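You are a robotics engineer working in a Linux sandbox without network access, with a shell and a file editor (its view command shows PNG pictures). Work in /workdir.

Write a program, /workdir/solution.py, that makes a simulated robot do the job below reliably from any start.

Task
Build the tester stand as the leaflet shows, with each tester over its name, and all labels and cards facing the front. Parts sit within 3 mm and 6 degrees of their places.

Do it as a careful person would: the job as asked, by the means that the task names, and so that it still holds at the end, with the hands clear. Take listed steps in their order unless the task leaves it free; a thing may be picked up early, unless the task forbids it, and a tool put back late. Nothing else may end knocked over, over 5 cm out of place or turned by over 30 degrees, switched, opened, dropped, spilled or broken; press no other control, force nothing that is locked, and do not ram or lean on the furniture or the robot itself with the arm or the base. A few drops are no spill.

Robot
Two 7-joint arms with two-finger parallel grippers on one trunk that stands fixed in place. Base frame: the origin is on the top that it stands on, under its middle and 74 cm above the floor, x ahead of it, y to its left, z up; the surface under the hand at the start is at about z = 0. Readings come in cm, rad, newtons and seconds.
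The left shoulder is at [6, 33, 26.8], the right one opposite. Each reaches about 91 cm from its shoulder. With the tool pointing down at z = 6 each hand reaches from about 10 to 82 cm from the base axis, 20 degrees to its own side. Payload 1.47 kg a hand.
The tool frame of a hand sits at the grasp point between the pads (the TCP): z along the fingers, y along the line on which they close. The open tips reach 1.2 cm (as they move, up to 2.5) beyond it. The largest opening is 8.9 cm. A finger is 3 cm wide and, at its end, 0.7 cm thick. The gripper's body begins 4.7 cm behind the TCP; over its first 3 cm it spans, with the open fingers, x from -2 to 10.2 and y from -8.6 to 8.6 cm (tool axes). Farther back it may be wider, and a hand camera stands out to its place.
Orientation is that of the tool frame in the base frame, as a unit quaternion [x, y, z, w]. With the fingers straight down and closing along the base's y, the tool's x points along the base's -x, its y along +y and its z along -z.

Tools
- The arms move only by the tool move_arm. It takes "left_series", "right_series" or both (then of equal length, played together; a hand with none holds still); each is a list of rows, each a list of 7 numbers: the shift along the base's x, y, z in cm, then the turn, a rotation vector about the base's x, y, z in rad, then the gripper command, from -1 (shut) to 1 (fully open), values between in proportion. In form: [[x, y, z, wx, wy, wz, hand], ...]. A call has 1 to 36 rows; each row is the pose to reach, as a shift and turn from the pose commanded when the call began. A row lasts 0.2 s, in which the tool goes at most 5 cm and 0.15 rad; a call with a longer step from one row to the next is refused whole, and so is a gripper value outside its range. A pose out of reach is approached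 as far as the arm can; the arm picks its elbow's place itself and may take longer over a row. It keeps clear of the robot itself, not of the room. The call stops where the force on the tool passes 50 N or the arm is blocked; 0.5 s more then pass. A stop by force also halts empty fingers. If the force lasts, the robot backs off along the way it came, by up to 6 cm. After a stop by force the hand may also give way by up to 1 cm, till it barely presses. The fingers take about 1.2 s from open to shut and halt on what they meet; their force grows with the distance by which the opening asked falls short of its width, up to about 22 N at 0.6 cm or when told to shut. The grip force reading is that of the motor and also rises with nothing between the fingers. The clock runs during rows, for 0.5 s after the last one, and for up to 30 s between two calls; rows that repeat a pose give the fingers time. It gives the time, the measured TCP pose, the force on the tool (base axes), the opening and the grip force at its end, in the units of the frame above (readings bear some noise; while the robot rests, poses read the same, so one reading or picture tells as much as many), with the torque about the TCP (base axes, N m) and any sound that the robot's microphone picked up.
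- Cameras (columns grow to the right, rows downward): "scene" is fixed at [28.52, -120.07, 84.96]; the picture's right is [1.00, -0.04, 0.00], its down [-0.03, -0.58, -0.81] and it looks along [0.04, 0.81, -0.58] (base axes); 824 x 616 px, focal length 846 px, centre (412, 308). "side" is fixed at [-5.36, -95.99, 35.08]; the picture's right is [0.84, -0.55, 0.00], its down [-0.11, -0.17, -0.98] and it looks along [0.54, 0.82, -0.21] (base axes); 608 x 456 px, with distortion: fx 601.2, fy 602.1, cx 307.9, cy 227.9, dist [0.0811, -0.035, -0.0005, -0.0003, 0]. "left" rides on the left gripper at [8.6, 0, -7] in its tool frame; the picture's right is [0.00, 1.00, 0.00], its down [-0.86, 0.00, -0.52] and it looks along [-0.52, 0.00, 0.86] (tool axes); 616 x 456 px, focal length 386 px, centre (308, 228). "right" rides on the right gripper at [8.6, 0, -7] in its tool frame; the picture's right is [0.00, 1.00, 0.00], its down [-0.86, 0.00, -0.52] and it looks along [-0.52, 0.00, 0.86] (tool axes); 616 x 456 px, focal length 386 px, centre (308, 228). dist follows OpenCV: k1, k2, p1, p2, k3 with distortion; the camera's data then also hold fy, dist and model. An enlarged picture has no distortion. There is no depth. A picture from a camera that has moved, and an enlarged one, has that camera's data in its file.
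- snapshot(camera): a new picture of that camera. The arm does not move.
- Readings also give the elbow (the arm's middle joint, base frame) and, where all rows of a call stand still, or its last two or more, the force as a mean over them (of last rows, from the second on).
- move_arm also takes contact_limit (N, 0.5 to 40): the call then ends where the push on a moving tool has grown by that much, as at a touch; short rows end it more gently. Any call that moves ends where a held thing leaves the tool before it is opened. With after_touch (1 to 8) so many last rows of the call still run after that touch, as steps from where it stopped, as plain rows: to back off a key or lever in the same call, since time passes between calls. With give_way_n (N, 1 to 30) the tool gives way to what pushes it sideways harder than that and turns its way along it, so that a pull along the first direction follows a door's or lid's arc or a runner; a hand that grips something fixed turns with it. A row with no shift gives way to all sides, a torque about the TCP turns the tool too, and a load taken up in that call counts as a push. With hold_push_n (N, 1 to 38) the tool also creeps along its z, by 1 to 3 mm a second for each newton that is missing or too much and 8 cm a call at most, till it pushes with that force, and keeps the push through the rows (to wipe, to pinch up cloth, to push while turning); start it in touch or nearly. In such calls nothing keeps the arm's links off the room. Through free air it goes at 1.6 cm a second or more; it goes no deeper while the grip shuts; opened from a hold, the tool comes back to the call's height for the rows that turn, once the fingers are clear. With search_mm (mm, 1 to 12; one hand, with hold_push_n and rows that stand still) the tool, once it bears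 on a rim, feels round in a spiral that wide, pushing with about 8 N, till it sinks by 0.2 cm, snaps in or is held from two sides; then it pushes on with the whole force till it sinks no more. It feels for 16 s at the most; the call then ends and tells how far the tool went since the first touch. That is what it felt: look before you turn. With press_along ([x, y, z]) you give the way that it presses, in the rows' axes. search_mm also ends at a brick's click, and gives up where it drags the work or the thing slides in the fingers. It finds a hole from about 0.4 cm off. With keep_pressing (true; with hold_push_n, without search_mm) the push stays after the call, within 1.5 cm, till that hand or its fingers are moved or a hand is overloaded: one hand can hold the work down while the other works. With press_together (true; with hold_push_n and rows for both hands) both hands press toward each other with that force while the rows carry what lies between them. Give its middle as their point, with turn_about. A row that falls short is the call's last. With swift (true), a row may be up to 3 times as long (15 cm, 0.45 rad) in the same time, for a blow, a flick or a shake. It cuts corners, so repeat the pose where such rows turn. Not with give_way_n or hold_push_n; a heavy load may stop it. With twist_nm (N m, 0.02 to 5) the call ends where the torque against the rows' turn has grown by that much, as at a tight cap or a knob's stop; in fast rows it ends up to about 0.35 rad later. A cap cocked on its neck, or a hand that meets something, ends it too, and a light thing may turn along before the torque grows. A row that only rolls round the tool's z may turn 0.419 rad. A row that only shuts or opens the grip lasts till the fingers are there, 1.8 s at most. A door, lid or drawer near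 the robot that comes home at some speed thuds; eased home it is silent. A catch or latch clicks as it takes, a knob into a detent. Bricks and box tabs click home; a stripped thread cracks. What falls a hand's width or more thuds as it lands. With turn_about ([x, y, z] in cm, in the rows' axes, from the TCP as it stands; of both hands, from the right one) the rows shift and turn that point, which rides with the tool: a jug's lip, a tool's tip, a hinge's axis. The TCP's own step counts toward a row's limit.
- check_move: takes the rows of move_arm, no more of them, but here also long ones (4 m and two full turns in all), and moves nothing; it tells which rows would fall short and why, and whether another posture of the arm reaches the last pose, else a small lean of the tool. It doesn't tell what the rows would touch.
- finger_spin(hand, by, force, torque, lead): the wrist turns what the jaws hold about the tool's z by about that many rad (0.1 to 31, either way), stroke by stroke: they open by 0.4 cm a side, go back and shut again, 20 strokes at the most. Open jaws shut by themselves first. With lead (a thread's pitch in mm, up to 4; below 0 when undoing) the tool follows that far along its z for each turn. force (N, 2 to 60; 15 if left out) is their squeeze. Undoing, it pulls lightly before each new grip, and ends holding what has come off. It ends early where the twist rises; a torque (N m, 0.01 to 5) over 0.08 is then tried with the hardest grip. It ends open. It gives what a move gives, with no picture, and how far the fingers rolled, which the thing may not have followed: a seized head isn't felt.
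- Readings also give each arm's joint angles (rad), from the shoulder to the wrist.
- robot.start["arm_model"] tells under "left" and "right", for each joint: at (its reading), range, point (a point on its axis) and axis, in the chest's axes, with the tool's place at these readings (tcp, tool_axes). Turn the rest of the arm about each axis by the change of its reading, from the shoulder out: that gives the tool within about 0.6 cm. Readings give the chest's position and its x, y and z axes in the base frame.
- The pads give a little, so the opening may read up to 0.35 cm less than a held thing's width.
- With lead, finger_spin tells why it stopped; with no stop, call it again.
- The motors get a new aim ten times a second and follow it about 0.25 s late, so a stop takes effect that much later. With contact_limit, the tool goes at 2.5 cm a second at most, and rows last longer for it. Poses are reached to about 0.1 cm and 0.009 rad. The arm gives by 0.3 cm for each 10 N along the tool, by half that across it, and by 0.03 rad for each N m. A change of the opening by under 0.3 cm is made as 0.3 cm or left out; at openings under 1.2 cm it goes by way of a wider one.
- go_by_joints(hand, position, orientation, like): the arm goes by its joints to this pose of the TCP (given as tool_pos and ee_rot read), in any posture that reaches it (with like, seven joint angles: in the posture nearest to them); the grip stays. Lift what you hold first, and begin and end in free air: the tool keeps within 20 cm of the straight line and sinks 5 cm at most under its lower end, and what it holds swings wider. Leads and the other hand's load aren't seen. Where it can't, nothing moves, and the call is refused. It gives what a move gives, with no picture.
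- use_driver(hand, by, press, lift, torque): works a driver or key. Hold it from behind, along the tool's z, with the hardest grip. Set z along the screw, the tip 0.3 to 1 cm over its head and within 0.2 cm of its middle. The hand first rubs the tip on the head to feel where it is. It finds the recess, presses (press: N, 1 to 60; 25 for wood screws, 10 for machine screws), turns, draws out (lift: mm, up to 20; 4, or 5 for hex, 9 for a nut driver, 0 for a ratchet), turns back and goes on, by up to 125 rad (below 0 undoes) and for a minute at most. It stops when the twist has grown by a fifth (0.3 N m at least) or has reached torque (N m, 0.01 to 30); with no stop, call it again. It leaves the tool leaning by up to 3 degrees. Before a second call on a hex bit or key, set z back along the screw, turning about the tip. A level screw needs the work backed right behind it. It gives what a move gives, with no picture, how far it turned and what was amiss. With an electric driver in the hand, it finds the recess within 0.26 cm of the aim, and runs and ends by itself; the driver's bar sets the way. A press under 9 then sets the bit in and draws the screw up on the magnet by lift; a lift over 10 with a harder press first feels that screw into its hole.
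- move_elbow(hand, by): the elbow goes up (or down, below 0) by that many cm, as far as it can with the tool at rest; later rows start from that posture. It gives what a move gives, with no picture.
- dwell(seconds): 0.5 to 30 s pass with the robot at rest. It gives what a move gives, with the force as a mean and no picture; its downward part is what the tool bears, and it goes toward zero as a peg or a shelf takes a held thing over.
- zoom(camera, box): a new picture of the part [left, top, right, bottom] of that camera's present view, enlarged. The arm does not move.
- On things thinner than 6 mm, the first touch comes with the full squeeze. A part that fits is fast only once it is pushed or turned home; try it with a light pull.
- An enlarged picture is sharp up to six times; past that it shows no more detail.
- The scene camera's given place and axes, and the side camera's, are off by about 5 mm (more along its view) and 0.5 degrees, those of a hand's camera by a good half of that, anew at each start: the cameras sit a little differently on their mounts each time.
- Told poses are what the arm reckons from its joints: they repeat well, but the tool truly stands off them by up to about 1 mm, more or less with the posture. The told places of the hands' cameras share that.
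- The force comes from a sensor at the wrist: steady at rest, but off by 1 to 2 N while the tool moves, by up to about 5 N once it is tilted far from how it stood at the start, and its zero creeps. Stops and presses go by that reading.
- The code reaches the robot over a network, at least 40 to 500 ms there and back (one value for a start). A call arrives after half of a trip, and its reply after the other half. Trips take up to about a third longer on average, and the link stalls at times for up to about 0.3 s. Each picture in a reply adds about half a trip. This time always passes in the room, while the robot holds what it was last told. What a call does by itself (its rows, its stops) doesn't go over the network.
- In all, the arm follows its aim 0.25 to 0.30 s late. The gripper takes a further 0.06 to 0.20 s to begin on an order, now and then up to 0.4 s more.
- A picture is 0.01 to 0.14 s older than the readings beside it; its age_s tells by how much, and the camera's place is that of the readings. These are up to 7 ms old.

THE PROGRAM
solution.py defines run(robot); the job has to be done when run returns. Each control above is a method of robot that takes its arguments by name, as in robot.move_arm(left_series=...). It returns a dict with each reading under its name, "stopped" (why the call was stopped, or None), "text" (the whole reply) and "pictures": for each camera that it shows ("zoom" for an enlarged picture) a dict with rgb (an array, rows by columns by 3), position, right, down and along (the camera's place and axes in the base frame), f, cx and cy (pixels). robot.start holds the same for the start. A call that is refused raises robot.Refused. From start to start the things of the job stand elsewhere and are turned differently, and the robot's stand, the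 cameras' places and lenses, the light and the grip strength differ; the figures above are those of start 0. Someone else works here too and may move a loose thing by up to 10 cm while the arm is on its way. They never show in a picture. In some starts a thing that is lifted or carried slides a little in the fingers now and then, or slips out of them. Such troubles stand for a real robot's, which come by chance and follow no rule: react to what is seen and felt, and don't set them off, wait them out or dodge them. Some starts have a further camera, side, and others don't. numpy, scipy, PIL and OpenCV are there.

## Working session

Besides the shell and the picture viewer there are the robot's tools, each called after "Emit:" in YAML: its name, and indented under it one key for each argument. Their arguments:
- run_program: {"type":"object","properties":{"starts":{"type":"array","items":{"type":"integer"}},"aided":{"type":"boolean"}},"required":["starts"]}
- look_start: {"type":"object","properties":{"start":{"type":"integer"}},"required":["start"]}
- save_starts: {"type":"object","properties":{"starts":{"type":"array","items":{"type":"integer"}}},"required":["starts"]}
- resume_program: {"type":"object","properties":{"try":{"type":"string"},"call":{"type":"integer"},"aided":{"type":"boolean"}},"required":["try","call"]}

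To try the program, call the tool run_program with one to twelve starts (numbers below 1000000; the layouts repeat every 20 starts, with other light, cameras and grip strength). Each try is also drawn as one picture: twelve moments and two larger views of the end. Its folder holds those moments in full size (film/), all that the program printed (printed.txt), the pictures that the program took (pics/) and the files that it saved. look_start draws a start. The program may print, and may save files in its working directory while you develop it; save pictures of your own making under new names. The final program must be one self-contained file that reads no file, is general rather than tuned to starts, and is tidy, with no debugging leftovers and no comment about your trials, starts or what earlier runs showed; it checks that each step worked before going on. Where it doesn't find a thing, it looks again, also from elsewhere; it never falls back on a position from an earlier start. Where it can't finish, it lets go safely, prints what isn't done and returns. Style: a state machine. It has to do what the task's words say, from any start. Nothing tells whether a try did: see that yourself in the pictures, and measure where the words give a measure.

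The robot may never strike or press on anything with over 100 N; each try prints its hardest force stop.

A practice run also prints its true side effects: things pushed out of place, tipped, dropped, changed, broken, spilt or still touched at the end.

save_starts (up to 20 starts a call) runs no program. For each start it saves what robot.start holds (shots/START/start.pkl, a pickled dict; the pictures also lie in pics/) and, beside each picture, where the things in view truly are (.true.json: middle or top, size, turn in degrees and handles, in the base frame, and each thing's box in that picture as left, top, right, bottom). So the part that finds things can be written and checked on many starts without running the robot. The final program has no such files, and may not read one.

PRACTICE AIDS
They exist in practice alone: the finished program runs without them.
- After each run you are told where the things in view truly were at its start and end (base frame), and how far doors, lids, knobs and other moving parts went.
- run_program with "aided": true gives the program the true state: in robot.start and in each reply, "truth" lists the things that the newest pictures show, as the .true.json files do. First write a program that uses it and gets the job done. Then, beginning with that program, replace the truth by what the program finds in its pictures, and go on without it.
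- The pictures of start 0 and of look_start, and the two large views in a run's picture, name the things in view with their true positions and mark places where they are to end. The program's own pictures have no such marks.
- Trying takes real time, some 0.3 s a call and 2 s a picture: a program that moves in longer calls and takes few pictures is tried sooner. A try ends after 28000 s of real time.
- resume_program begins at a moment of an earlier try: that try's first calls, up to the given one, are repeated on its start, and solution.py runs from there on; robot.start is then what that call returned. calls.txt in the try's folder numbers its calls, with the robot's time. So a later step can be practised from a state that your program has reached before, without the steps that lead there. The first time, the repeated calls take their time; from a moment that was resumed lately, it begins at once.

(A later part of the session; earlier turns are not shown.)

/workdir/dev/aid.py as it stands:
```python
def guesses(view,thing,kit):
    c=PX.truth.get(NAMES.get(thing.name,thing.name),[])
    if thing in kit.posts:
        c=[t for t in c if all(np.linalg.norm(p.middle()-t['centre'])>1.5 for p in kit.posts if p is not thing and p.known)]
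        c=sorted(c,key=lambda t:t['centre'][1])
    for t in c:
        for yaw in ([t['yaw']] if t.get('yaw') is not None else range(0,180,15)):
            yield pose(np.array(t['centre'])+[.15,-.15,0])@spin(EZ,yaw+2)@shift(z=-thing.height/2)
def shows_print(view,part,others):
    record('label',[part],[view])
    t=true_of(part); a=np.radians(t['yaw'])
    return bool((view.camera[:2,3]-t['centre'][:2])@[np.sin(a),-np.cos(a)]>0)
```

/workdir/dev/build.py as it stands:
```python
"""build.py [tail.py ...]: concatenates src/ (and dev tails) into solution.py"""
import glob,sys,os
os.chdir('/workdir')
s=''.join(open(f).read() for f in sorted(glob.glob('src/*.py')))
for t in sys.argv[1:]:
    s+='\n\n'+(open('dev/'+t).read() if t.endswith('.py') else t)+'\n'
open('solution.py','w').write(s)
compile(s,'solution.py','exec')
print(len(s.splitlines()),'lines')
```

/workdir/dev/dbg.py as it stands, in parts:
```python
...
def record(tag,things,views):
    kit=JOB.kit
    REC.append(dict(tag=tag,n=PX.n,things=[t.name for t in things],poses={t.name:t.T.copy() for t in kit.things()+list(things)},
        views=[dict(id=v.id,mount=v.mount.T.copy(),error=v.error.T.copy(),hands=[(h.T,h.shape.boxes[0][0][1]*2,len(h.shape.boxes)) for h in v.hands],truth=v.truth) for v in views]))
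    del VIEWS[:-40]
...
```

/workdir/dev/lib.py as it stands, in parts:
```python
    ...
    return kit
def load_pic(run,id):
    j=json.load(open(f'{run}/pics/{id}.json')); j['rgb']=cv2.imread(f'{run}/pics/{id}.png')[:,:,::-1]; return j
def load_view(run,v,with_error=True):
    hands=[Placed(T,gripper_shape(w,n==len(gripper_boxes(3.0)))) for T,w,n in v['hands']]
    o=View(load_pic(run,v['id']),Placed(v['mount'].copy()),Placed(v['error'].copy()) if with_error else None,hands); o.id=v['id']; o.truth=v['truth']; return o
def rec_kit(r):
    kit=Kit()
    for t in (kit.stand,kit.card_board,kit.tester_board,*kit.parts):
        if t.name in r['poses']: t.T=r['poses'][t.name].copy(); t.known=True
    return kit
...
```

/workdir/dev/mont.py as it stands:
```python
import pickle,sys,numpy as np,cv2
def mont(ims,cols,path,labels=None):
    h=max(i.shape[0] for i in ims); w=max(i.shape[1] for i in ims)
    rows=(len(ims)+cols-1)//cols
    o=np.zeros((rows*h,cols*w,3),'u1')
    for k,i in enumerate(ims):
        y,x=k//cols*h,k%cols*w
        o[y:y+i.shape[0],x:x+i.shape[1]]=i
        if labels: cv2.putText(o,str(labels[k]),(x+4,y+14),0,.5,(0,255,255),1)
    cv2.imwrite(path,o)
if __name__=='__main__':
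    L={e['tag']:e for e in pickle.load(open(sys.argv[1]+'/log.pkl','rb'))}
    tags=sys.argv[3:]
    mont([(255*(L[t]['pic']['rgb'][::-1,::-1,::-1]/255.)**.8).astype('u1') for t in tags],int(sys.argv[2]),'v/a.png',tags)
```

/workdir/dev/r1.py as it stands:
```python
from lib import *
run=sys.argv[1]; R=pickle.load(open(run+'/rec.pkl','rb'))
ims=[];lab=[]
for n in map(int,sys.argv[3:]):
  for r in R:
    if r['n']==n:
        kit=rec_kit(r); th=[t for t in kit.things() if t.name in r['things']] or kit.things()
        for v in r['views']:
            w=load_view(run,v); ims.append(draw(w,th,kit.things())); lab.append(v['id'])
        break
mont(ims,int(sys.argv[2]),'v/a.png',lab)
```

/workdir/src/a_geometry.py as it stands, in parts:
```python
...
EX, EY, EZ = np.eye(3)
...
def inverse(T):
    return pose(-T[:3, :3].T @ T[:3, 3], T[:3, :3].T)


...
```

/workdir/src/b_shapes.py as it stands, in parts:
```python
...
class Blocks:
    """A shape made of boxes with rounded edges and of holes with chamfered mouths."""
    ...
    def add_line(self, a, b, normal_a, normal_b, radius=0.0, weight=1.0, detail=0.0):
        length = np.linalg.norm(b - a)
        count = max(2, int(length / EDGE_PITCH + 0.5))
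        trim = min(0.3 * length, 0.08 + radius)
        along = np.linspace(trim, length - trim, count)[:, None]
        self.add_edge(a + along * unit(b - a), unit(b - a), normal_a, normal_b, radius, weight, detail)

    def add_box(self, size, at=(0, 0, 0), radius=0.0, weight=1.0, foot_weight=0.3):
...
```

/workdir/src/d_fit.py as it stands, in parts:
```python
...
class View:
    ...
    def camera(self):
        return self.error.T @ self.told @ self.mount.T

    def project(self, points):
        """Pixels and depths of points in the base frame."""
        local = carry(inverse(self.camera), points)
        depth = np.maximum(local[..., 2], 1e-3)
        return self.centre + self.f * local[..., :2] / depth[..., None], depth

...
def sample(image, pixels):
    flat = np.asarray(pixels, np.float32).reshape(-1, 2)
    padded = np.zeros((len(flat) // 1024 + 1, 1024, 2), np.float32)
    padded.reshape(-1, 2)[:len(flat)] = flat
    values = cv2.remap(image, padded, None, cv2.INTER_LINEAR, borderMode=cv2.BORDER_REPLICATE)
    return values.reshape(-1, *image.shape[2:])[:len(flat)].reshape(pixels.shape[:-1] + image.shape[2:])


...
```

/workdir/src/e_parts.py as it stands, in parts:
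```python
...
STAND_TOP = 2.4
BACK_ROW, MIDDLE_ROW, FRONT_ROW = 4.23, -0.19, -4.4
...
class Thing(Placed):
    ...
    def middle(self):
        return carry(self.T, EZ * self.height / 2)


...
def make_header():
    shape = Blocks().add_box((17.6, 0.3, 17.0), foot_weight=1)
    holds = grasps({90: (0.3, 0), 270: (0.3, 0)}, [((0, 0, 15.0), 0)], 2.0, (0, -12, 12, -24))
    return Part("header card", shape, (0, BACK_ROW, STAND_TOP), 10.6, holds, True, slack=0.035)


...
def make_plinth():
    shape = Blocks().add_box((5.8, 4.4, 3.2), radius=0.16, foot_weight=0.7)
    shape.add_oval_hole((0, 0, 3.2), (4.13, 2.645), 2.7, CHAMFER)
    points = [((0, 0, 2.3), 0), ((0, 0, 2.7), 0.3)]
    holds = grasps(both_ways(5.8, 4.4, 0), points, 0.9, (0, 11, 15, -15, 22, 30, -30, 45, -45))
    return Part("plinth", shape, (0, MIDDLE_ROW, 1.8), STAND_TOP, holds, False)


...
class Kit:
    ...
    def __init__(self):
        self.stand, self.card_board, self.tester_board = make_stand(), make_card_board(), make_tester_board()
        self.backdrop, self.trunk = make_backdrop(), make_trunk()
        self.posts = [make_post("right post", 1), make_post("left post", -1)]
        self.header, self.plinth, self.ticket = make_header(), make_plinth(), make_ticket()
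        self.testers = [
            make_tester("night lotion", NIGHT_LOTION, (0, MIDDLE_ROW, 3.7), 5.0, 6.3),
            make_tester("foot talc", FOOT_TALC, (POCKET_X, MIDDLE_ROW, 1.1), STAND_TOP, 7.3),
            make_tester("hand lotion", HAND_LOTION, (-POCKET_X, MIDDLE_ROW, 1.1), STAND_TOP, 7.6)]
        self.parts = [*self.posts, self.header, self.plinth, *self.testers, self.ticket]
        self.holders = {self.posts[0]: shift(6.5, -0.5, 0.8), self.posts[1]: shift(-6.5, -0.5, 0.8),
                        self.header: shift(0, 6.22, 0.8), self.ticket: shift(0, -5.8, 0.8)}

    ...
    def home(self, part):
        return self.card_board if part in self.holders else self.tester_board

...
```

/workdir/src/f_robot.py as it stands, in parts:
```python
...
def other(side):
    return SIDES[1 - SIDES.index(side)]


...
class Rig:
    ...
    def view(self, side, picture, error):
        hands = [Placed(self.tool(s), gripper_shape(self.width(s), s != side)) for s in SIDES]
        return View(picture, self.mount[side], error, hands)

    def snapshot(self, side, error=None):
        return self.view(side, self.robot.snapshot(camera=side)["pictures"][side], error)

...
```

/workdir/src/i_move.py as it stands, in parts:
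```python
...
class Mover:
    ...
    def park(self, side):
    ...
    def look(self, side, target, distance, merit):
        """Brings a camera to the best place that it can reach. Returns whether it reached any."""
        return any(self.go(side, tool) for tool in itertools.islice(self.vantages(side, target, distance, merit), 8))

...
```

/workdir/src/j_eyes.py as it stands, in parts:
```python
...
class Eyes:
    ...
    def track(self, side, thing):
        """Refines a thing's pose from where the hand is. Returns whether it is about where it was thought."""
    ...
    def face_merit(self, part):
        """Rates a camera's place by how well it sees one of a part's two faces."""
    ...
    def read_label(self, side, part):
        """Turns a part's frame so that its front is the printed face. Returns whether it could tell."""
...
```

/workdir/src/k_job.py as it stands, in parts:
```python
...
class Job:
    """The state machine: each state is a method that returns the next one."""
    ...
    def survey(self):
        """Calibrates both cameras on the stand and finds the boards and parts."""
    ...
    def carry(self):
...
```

View /workdir/v/a.png

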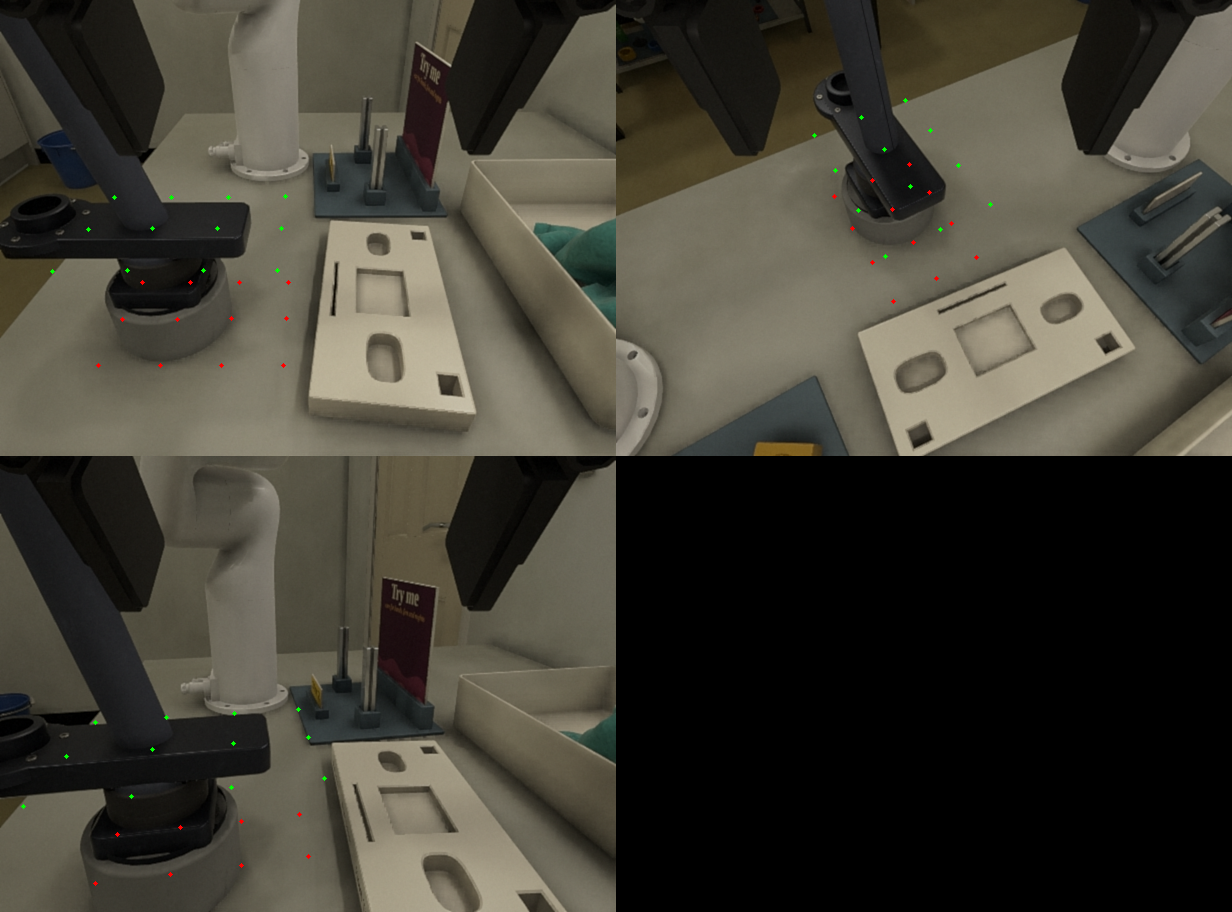

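```bash
cd /workdir && ls runs/010_start0/pics/*.png | wc -l; ls runs/010_start0/pics/*.png | xargs -n1 basename | tr '\n' ' '; du -sh runs/*; df -h /workdir | tail -1; tail -3 runs/010_start0/calls.txt | cut -c1-200
```

```text
457
000_left.png 000_right.png 000_scene.png 000_side.png 006_left.png 007_zoom.png 010_zoom.png 015_zoom.png 021_zoom.png 025_zoom.png 028_left.png 030_zoom.png 031_left.png 032_zoom.png 033_left.png 034_zoom.png 035_left.png 036_zoom.png 037_left.png 038_zoom.png 046_zoom.png 049_zoom.png 053_zoom.png 056_zoom.png 061_zoom.png 067_right.png 068_zoom.png 070_right.png 071_zoom.png 072_right.png 073_zoom.png 074_right.png 075_zoom.png 076_right.png 077_zoom.png 081_zoom.png 090_left.png 091_zoom.png 096_zoom.png 099_zoom.png 1006_zoom.png 1007_zoom.png 1008_zoom.png 1009_zoom.png 1015_zoom.png 1018_zoom.png 1023_right.png 1024_zoom.png 1027_zoom.png 1031_zoom.png 1037_zoom.png 1038_zoom.png 1042_zoom.png 1043_zoom.png 1044_right.png 1045_zoom.png 1052_zoom.png 1053_zoom.png 1057_zoom.png 1058_zoom.png 1059_right.png 1060_zoom.png 1065_zoom.png 1066_zoom.png 1067_zoom.png 1068_zoom.png 1074_zoom.png 1077_zoom.png 1082_right.png 1083_zoom.png 1086_zoom.png 108_zoom.png 1090_zoom.png 1096_zoom.png 1097_zoom.png 109_zoom.png 1101_zoom.png 1102_zoom.png 1103_right.png 1104_zoom.png 1111_zoom.png 1112_zoom.png 1116_zoom.png 1117_zoom.png 1118_right.png 1119_zoom.png 1125_zoom.png 1126_zoom.png 1127_zoom.png 1128_zoom.png 112_zoom.png 1134_zoom.png 1137_zoom.png 113_zoom.png 1142_right.png 1143_zoom.png 1146_zoom.png 114_left.png 1150_zoom.png 1156_zoom.png 1157_zoom.png 115_zoom.png 1161_zoom.png 1162_zoom.png 1163_right.png 1164_zoom.png 1171_zoom.png 1172_zoom.png 1176_zoom.png 1177_zoom.png 1178_right.png 1179_zoom.png 1186_zoom.png 1187_zoom.png 1188_zoom.png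 1189_zoom.png 122_zoom.png 123_zoom.png 127_zoom.png 128_zoom.png 129_left.png 130_zoom.png 138_zoom.png 139_zoom.png 140_zoom.png 141_zoom.png 145_zoom.png 152_left.png 154_zoom.png 157_zoom.png 162_zoom.png 170_zoom.png 171_zoom.png 176_zoom.png 177_zoom.png 178_left.png 179_zoom.png 187_zoom.png 188_zoom.png 191_zoom.png 192_zoom.png 193_left.png 194_zoom.png 200_zoom.png 201_zoom.png 202_zoom.png 203_zoom.png 206_zoom.png 209_zoom.png 220_left.png 221_left.png 224_left.png 227_left.png 234_right.png 235_zoom.png 236_zoom.png 239_right.png 240_zoom.png 241_zoom.png 242_left.png 243_zoom.png 244_zoom.png 252_zoom.png 253_zoom.png 254_zoom.png 258_zoom.png 259_zoom.png 260_zoom.png 261_left.png 262_zoom.png 263_zoom.png 269_zoom.png 270_zoom.png 271_zoom.png 274_zoom.png 275_zoom.png 276_zoom.png 277_left.png 278_zoom.png 279_zoom.png 286_zoom.png 287_zoom.png 288_zoom.png 292_zoom.png 293_zoom.png 294_zoom.png 295_left.png 296_zoom.png 297_zoom.png 305_zoom.png 306_zoom.png 307_zoom.png 310_zoom.png 311_zoom.png 312_zoom.png 313_left.png 314_zoom.png 315_zoom.png 319_left.png 322_zoom.png 328_right.png 329_zoom.png 330_zoom.png 333_right.png 334_zoom.png 335_zoom.png 336_left.png 337_zoom.png 338_zoom.png 346_zoom.png 347_zoom.png 348_zoom.png 352_zoom.png 353_zoom.png 354_zoom.png 355_left.png 356_zoom.png 357_zoom.png 365_zoom.png 366_zoom.png 367_zoom.png 370_zoom.png 371_zoom.png 372_zoom.png 373_left.png 374_zoom.png 375_zoom.png 383_zoom.png 384_zoom.png 385_zoom.png 389_zoom.png 390_zoom.png 391_zoom.png 392_left.png 393_zoom.png 394_zoom.png 403_left.png 404_zoom.png 405_zoom.png 406_zoom.png 407_zoom.png 408_zoom.png 411_zoom.png 419_right.png 420_zoom.png 423_zoom.png 426_zoom.png 435_zoom.png 436_zoom.png 440_zoom.png 441_zoom.png 442_right.png 443_zoom.png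 450_zoom.png 451_zoom.png 454_zoom.png 455_zoom.png 456_right.png 457_zoom.png 461_zoom.png 462_zoom.png 463_right.png 465_zoom.png 468_zoom.png 472_zoom.png 480_right.png 481_zoom.png 484_zoom.png 487_zoom.png 494_zoom.png 495_zoom.png 499_zoom.png 500_zoom.png 501_right.png 502_zoom.png 509_zoom.png 510_zoom.png 514_zoom.png 515_zoom.png 516_right.png 517_zoom.png 521_zoom.png 522_zoom.png 523_zoom.png 524_zoom.png 531_zoom.png 534_zoom.png 539_right.png 540_zoom.png 543_zoom.png 547_zoom.png 553_zoom.png 554_zoom.png 559_zoom.png 560_zoom.png 561_right.png 562_zoom.png 569_zoom.png 570_zoom.png 574_zoom.png 575_zoom.png 576_right.png 577_zoom.png 581_zoom.png 582_zoom.png 583_zoom.png 584_zoom.png 590_zoom.png 594_zoom.png 599_right.png 600_zoom.png 603_zoom.png 607_zoom.png 613_zoom.png 614_zoom.png 618_zoom.png 619_zoom.png 620_right.png 621_zoom.png 628_zoom.png 629_zoom.png 634_zoom.png 635_zoom.png 636_right.png 637_zoom.png 643_zoom.png 644_zoom.png 645_zoom.png 646_zoom.png 652_zoom.png 655_zoom.png 660_right.png 661_zoom.png 664_zoom.png 669_zoom.png 675_zoom.png 676_zoom.png 680_zoom.png 681_zoom.png 682_right.png 683_zoom.png 690_zoom.png 691_zoom.png 695_zoom.png 696_zoom.png 697_right.png 698_zoom.png 703_zoom.png 704_zoom.png 705_zoom.png 706_zoom.png 713_zoom.png 716_zoom.png 721_right.png 722_zoom.png 725_zoom.png 729_zoom.png 735_zoom.png 736_zoom.png 740_zoom.png 741_zoom.png 742_right.png 743_zoom.png 750_zoom.png 751_zoom.png 756_zoom.png 757_zoom.png 758_right.png 759_zoom.png 763_zoom.png 764_zoom.png 765_zoom.png 766_zoom.png 771_zoom.png 774_zoom.png 779_right.png 780_zoom.png 783_zoom.png 787_zoom.png 793_zoom.png 794_zoom.png 799_zoom.png 800_zoom.png 801_right.png 802_zoom.png 809_zoom.png 810_zoom.png 814_zoom.png 815_zoom.png 816_right.png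 817_zoom.png 824_zoom.png 825_zoom.png 826_zoom.png 827_zoom.png 833_zoom.png 836_zoom.png 841_right.png 842_zoom.png 846_zoom.png 850_zoom.png 856_zoom.png 857_zoom.png 861_zoom.png 862_zoom.png 863_right.png 864_zoom.png 871_zoom.png 872_zoom.png 876_zoom.png 877_zoom.png 878_right.png 879_zoom.png 885_zoom.png 886_zoom.png 887_zoom.png 888_zoom.png 894_zoom.png 898_zoom.png 903_right.png 904_zoom.png 907_zoom.png 911_zoom.png 917_zoom.png 918_zoom.png 922_zoom.png 923_zoom.png 924_right.png 925_zoom.png 932_zoom.png 933_zoom.png 937_zoom.png 938_zoom.png 939_right.png 940_zoom.png 945_zoom.png 946_zoom.png 947_zoom.png 948_zoom.png 954_zoom.png 957_zoom.png 962_right.png 963_zoom.png 966_zoom.png 970_zoom.png 976_zoom.png 977_zoom.png 981_zoom.png 982_zoom.png 983_right.png 984_zoom.png 991_zoom.png 992_zoom.png 996_zoom.png 997_zoom.png 998_right.png 999_zoom.png 8.6M	runs/002_start0
18M	runs/003_start0
69M	runs/004_start0
45M	runs/005_start0
14M	runs/006_start0
8.5M	runs/007_start6
34M	runs/008_start0
25M	runs/009_start0
170M	runs/010_start0
/dev/vda        252G  1.9G   80G   3% /
1132 1546.7 s move_elbow
1133 1546.9 s check_move
1134 1550.8 s move_arm
```

```bash
cd /workdir && head -12 runs/010_start0/calls.txt; python3 - <<'EOF'
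import re
s=open('dev/lib.py').read()
s=s.replace("""def load_pic(run,id):
""","""@functools.lru_cache(None)
def pic_map(run):
    calls=[int(l.split()[0]) for l in open(run+'/calls.txt') if l.split()[-1] in('zoom','snapshot')]
    files=sorted((os.path.basename(f)[:-4] for f in glob.glob(run+'/pics/*.png') if not os.path.basename(f).startswith('000')),key=lambda f:int(f.split('_')[0]))
    assert len(calls)==len(files),(len(calls),len(files))
    return dict(zip(calls,files))
def load_pic(run,id):
    id=pic_map(run)[int(id.split('_')[0])]
""")
open('dev/lib.py','w').write(s)
EOF
python3 dev/r1.py runs/010_start0 3 262
```

```text
1 0.2 s check_move
2 3.3 s move_arm
3 3.5 s check_move
4 6.6 s move_arm
5 6.8 s snapshot
6 7.0 s zoom
7 7.6 s check_move
8 9.7 s move_arm
9 9.8 s zoom
10 10.3 s check_move
11 16.1 s move_arm
12 20.8 s move_arm
```

View /workdir/v/a.png

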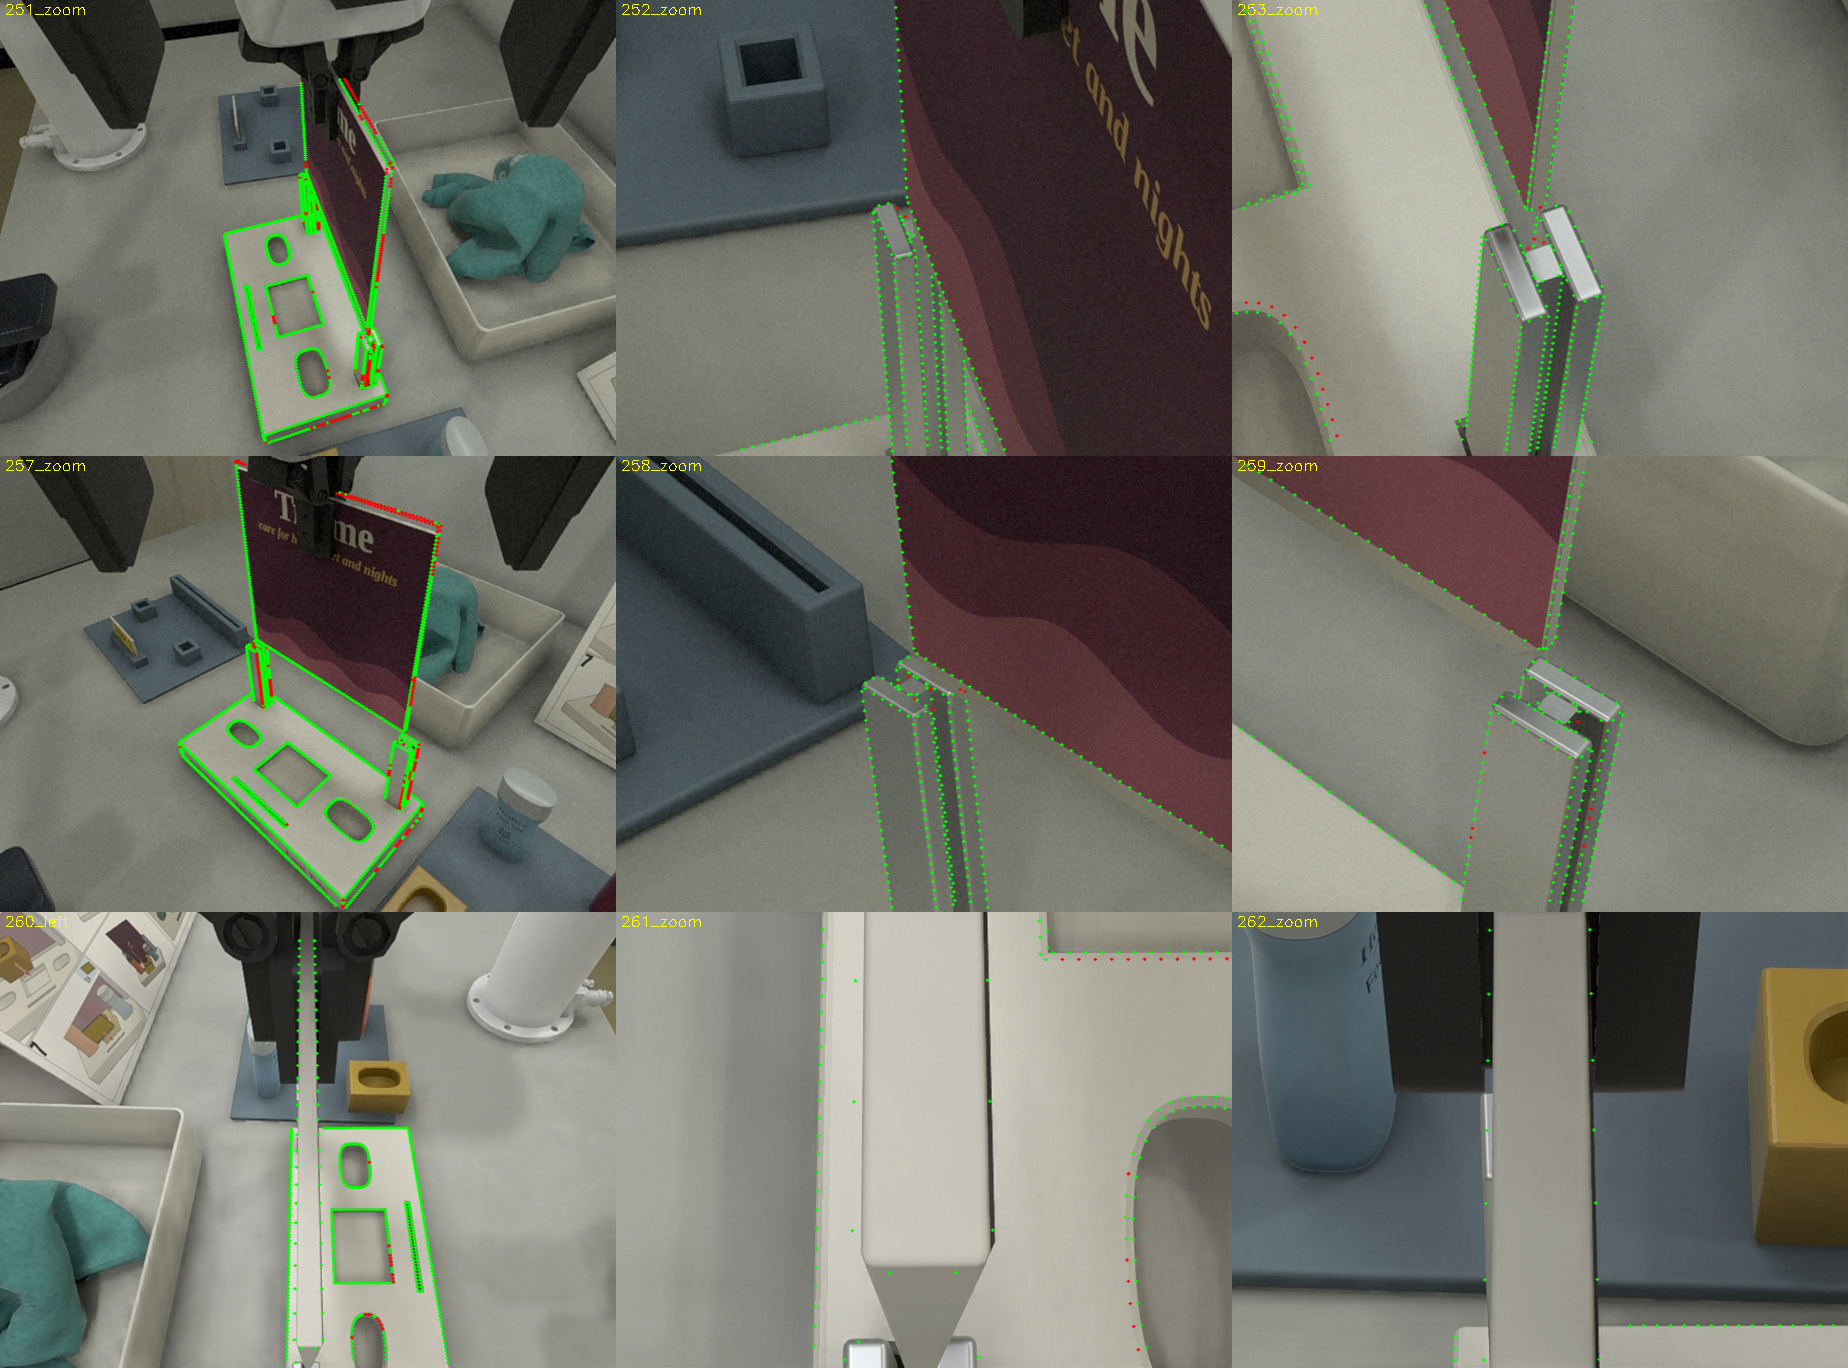

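```bash
cd /workdir && cat > dev/r2.py <<'EOF'
from lib import *
run='runs/010_start0'; R=pickle.load(open(run+'/rec.pkl','rb'))
def rect(view,T,xs,zs,y):
    X,Z=np.meshgrid(xs,zs[::-1]); P=carry(T,np.stack([X,np.full_like(X,y),Z],-1))
    return sample(view.rgb,view.project(P)[0])
ims=[]
for r in R:
    if r['tag']=='measure_load' and r['things'][0]=='header card' and r['n'] in (230,354):
        kit=rec_kit(r)
        for v in r['views'][:6]:
            w=load_view(run,v)
            if w.f<900:
                im=rect(w,kit.header.T,np.arange(-10,10,.04),np.arange(-1.5,18.5,.04),-.15)
                im=np.ascontiguousarray((255*(im[:,:,::-1]/255.)**.7).astype('u1'))
                for x in (-8.8,8.8): im[::6,int((x+10)/.04)]=(0,255,0)
                for z in (0,17): im[499-int((z+1.5)/.04),::6]=(0,255,0)
                ims.append(im)
mont(ims,2,'v/a.png')
EOF
python3 dev/r2.py
```

```text
(no output)
```

View /workdir/v/a.png

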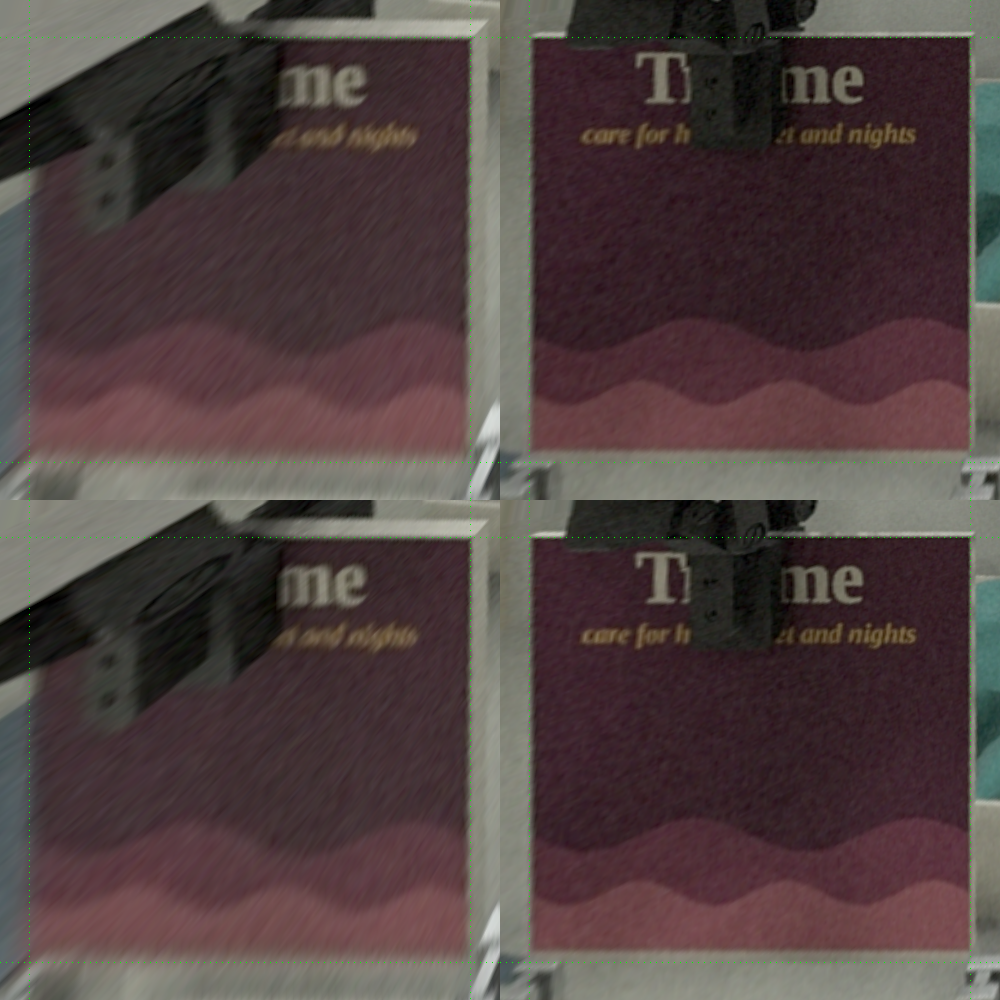

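```bash
cd /workdir && python3 - <<'EOF'
s=open('src/e_parts.py').read()
s=s.replace("""    shape = Blocks().add_box((17.6, 0.3, 17.0), foot_weight=1)
""","""    shape = Blocks().add_box((17.6, 0.3, 17.0))
    shape.add_line(np.array([-8.8, -0.15, 0.5]), np.array([8.8, -0.15, 0.5]), -EY, -EY)
""")
s=s.replace("(0, MIDDLE_ROW, 1.8), STAND_TOP","(0, MIDDLE_ROW, 1.6), STAND_TOP")
s=s.replace("(0, MIDDLE_ROW, 3.7), 5.0, 6.3","(0, MIDDLE_ROW, 3.3), 4.8, 6.3")
s=s.replace("MIDDLE_ROW, 1.1), STAND_TOP","MIDDLE_ROW, 0.9), STAND_TOP")
open('src/e_parts.py','w').write(s)
EOF
cat > dev/p6.py <<'EOF'
def probe(job):
    job.survey(); eyes,kit=job.eyes,job.kit
    for part in [kit.header,kit.ticket,*kit.testers]:
        side='left' if kit.home(part) is kit.card_board else 'right'
        job.mover.park(other(side))
        eyes.read_label(side,part)
        first=part.views[-1].camera[:3,3]; s0=np.sign(carry(inverse(part.T),first)[1]); m=eyes.face_merit(part)
        if part in kit.testers and job.mover.look(side,part.middle(),38,lambda eye:m(eye)-10*(np.sign(carry(inverse(part.T),eye)[1])==s0)) and eyes.track(side,part):
            shows_print(part.views[-1],part,[])
        v=job.rig.snapshot(side); record('wide',[],[v])
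Job.run=probe
EOF
python3 dev/build.py dbg.py aid.py p6.py; grep -E "board|header|ticket|stand \[" v/all.txt | awk '{print $1,$2,$NF}' | paste - - - - - | head -20
```

```text
1785 lines
card board -93.0	header card -93.0	price ticket -93.0	tester board -90.0	tester stand -88.0
card board -86.0	header card -86.0	price ticket -86.0	tester board -90.0	tester stand -97.0
card board -87.0	header card -87.0	price ticket -87.0	tester board -79.0	tester stand -95.0
card board -96.0	header card -96.0	price ticket -96.0	tester board -90.0	tester stand -93.0
card board -90.0	header card -90.0	price ticket -90.0	tester board -94.0	tester stand -78.0
card board -90.0	header card -90.0	price ticket -90.0	tester board -85.0	tester stand -89.0
card board -90.0	header card -90.0	price ticket -90.0	tester board -90.0	tester stand -97.0
card board -90.0	header card -90.0	price ticket -90.0	tester board -98.0	tester stand -79.0
card board -88.0	header card -88.0	price ticket -88.0	tester board -91.0	tester stand -88.0
card board -92.0	header card -92.0	price ticket -92.0	tester board -91.0	tester stand -97.0
card board -89.0	header card -89.0	price ticket -89.0	tester board -90.0	tester stand -93.0
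card board -90.0	header card -90.0	price ticket -90.0	tester board -75.0	tester stand -76.0
card board -90.0	header card -90.0	price ticket -90.0	tester board -97.0	tester stand -89.0
card board -91.0	header card -91.0	price ticket -91.0	tester board -96.0	tester stand -92.0
card board -96.0	header card -96.0	price ticket -96.0	tester board -79.0	tester stand -100.0
card board -90.0	header card -90.0	price ticket -90.0	tester board -89.0	tester stand -86.0
card board -90.0	header card -90.0	price ticket -90.0	tester board -90.0	tester stand -79.0
card board -91.0	header card -91.0	price ticket -91.0	tester board -89.0	tester stand -84.0
card board -92.0	header card -92.0	price ticket -92.0	tester board -86.0	tester stand -85.0
card board -90.0	header card -90.0	price ticket -90.0	tester board -88.0	tester stand -86.0
```

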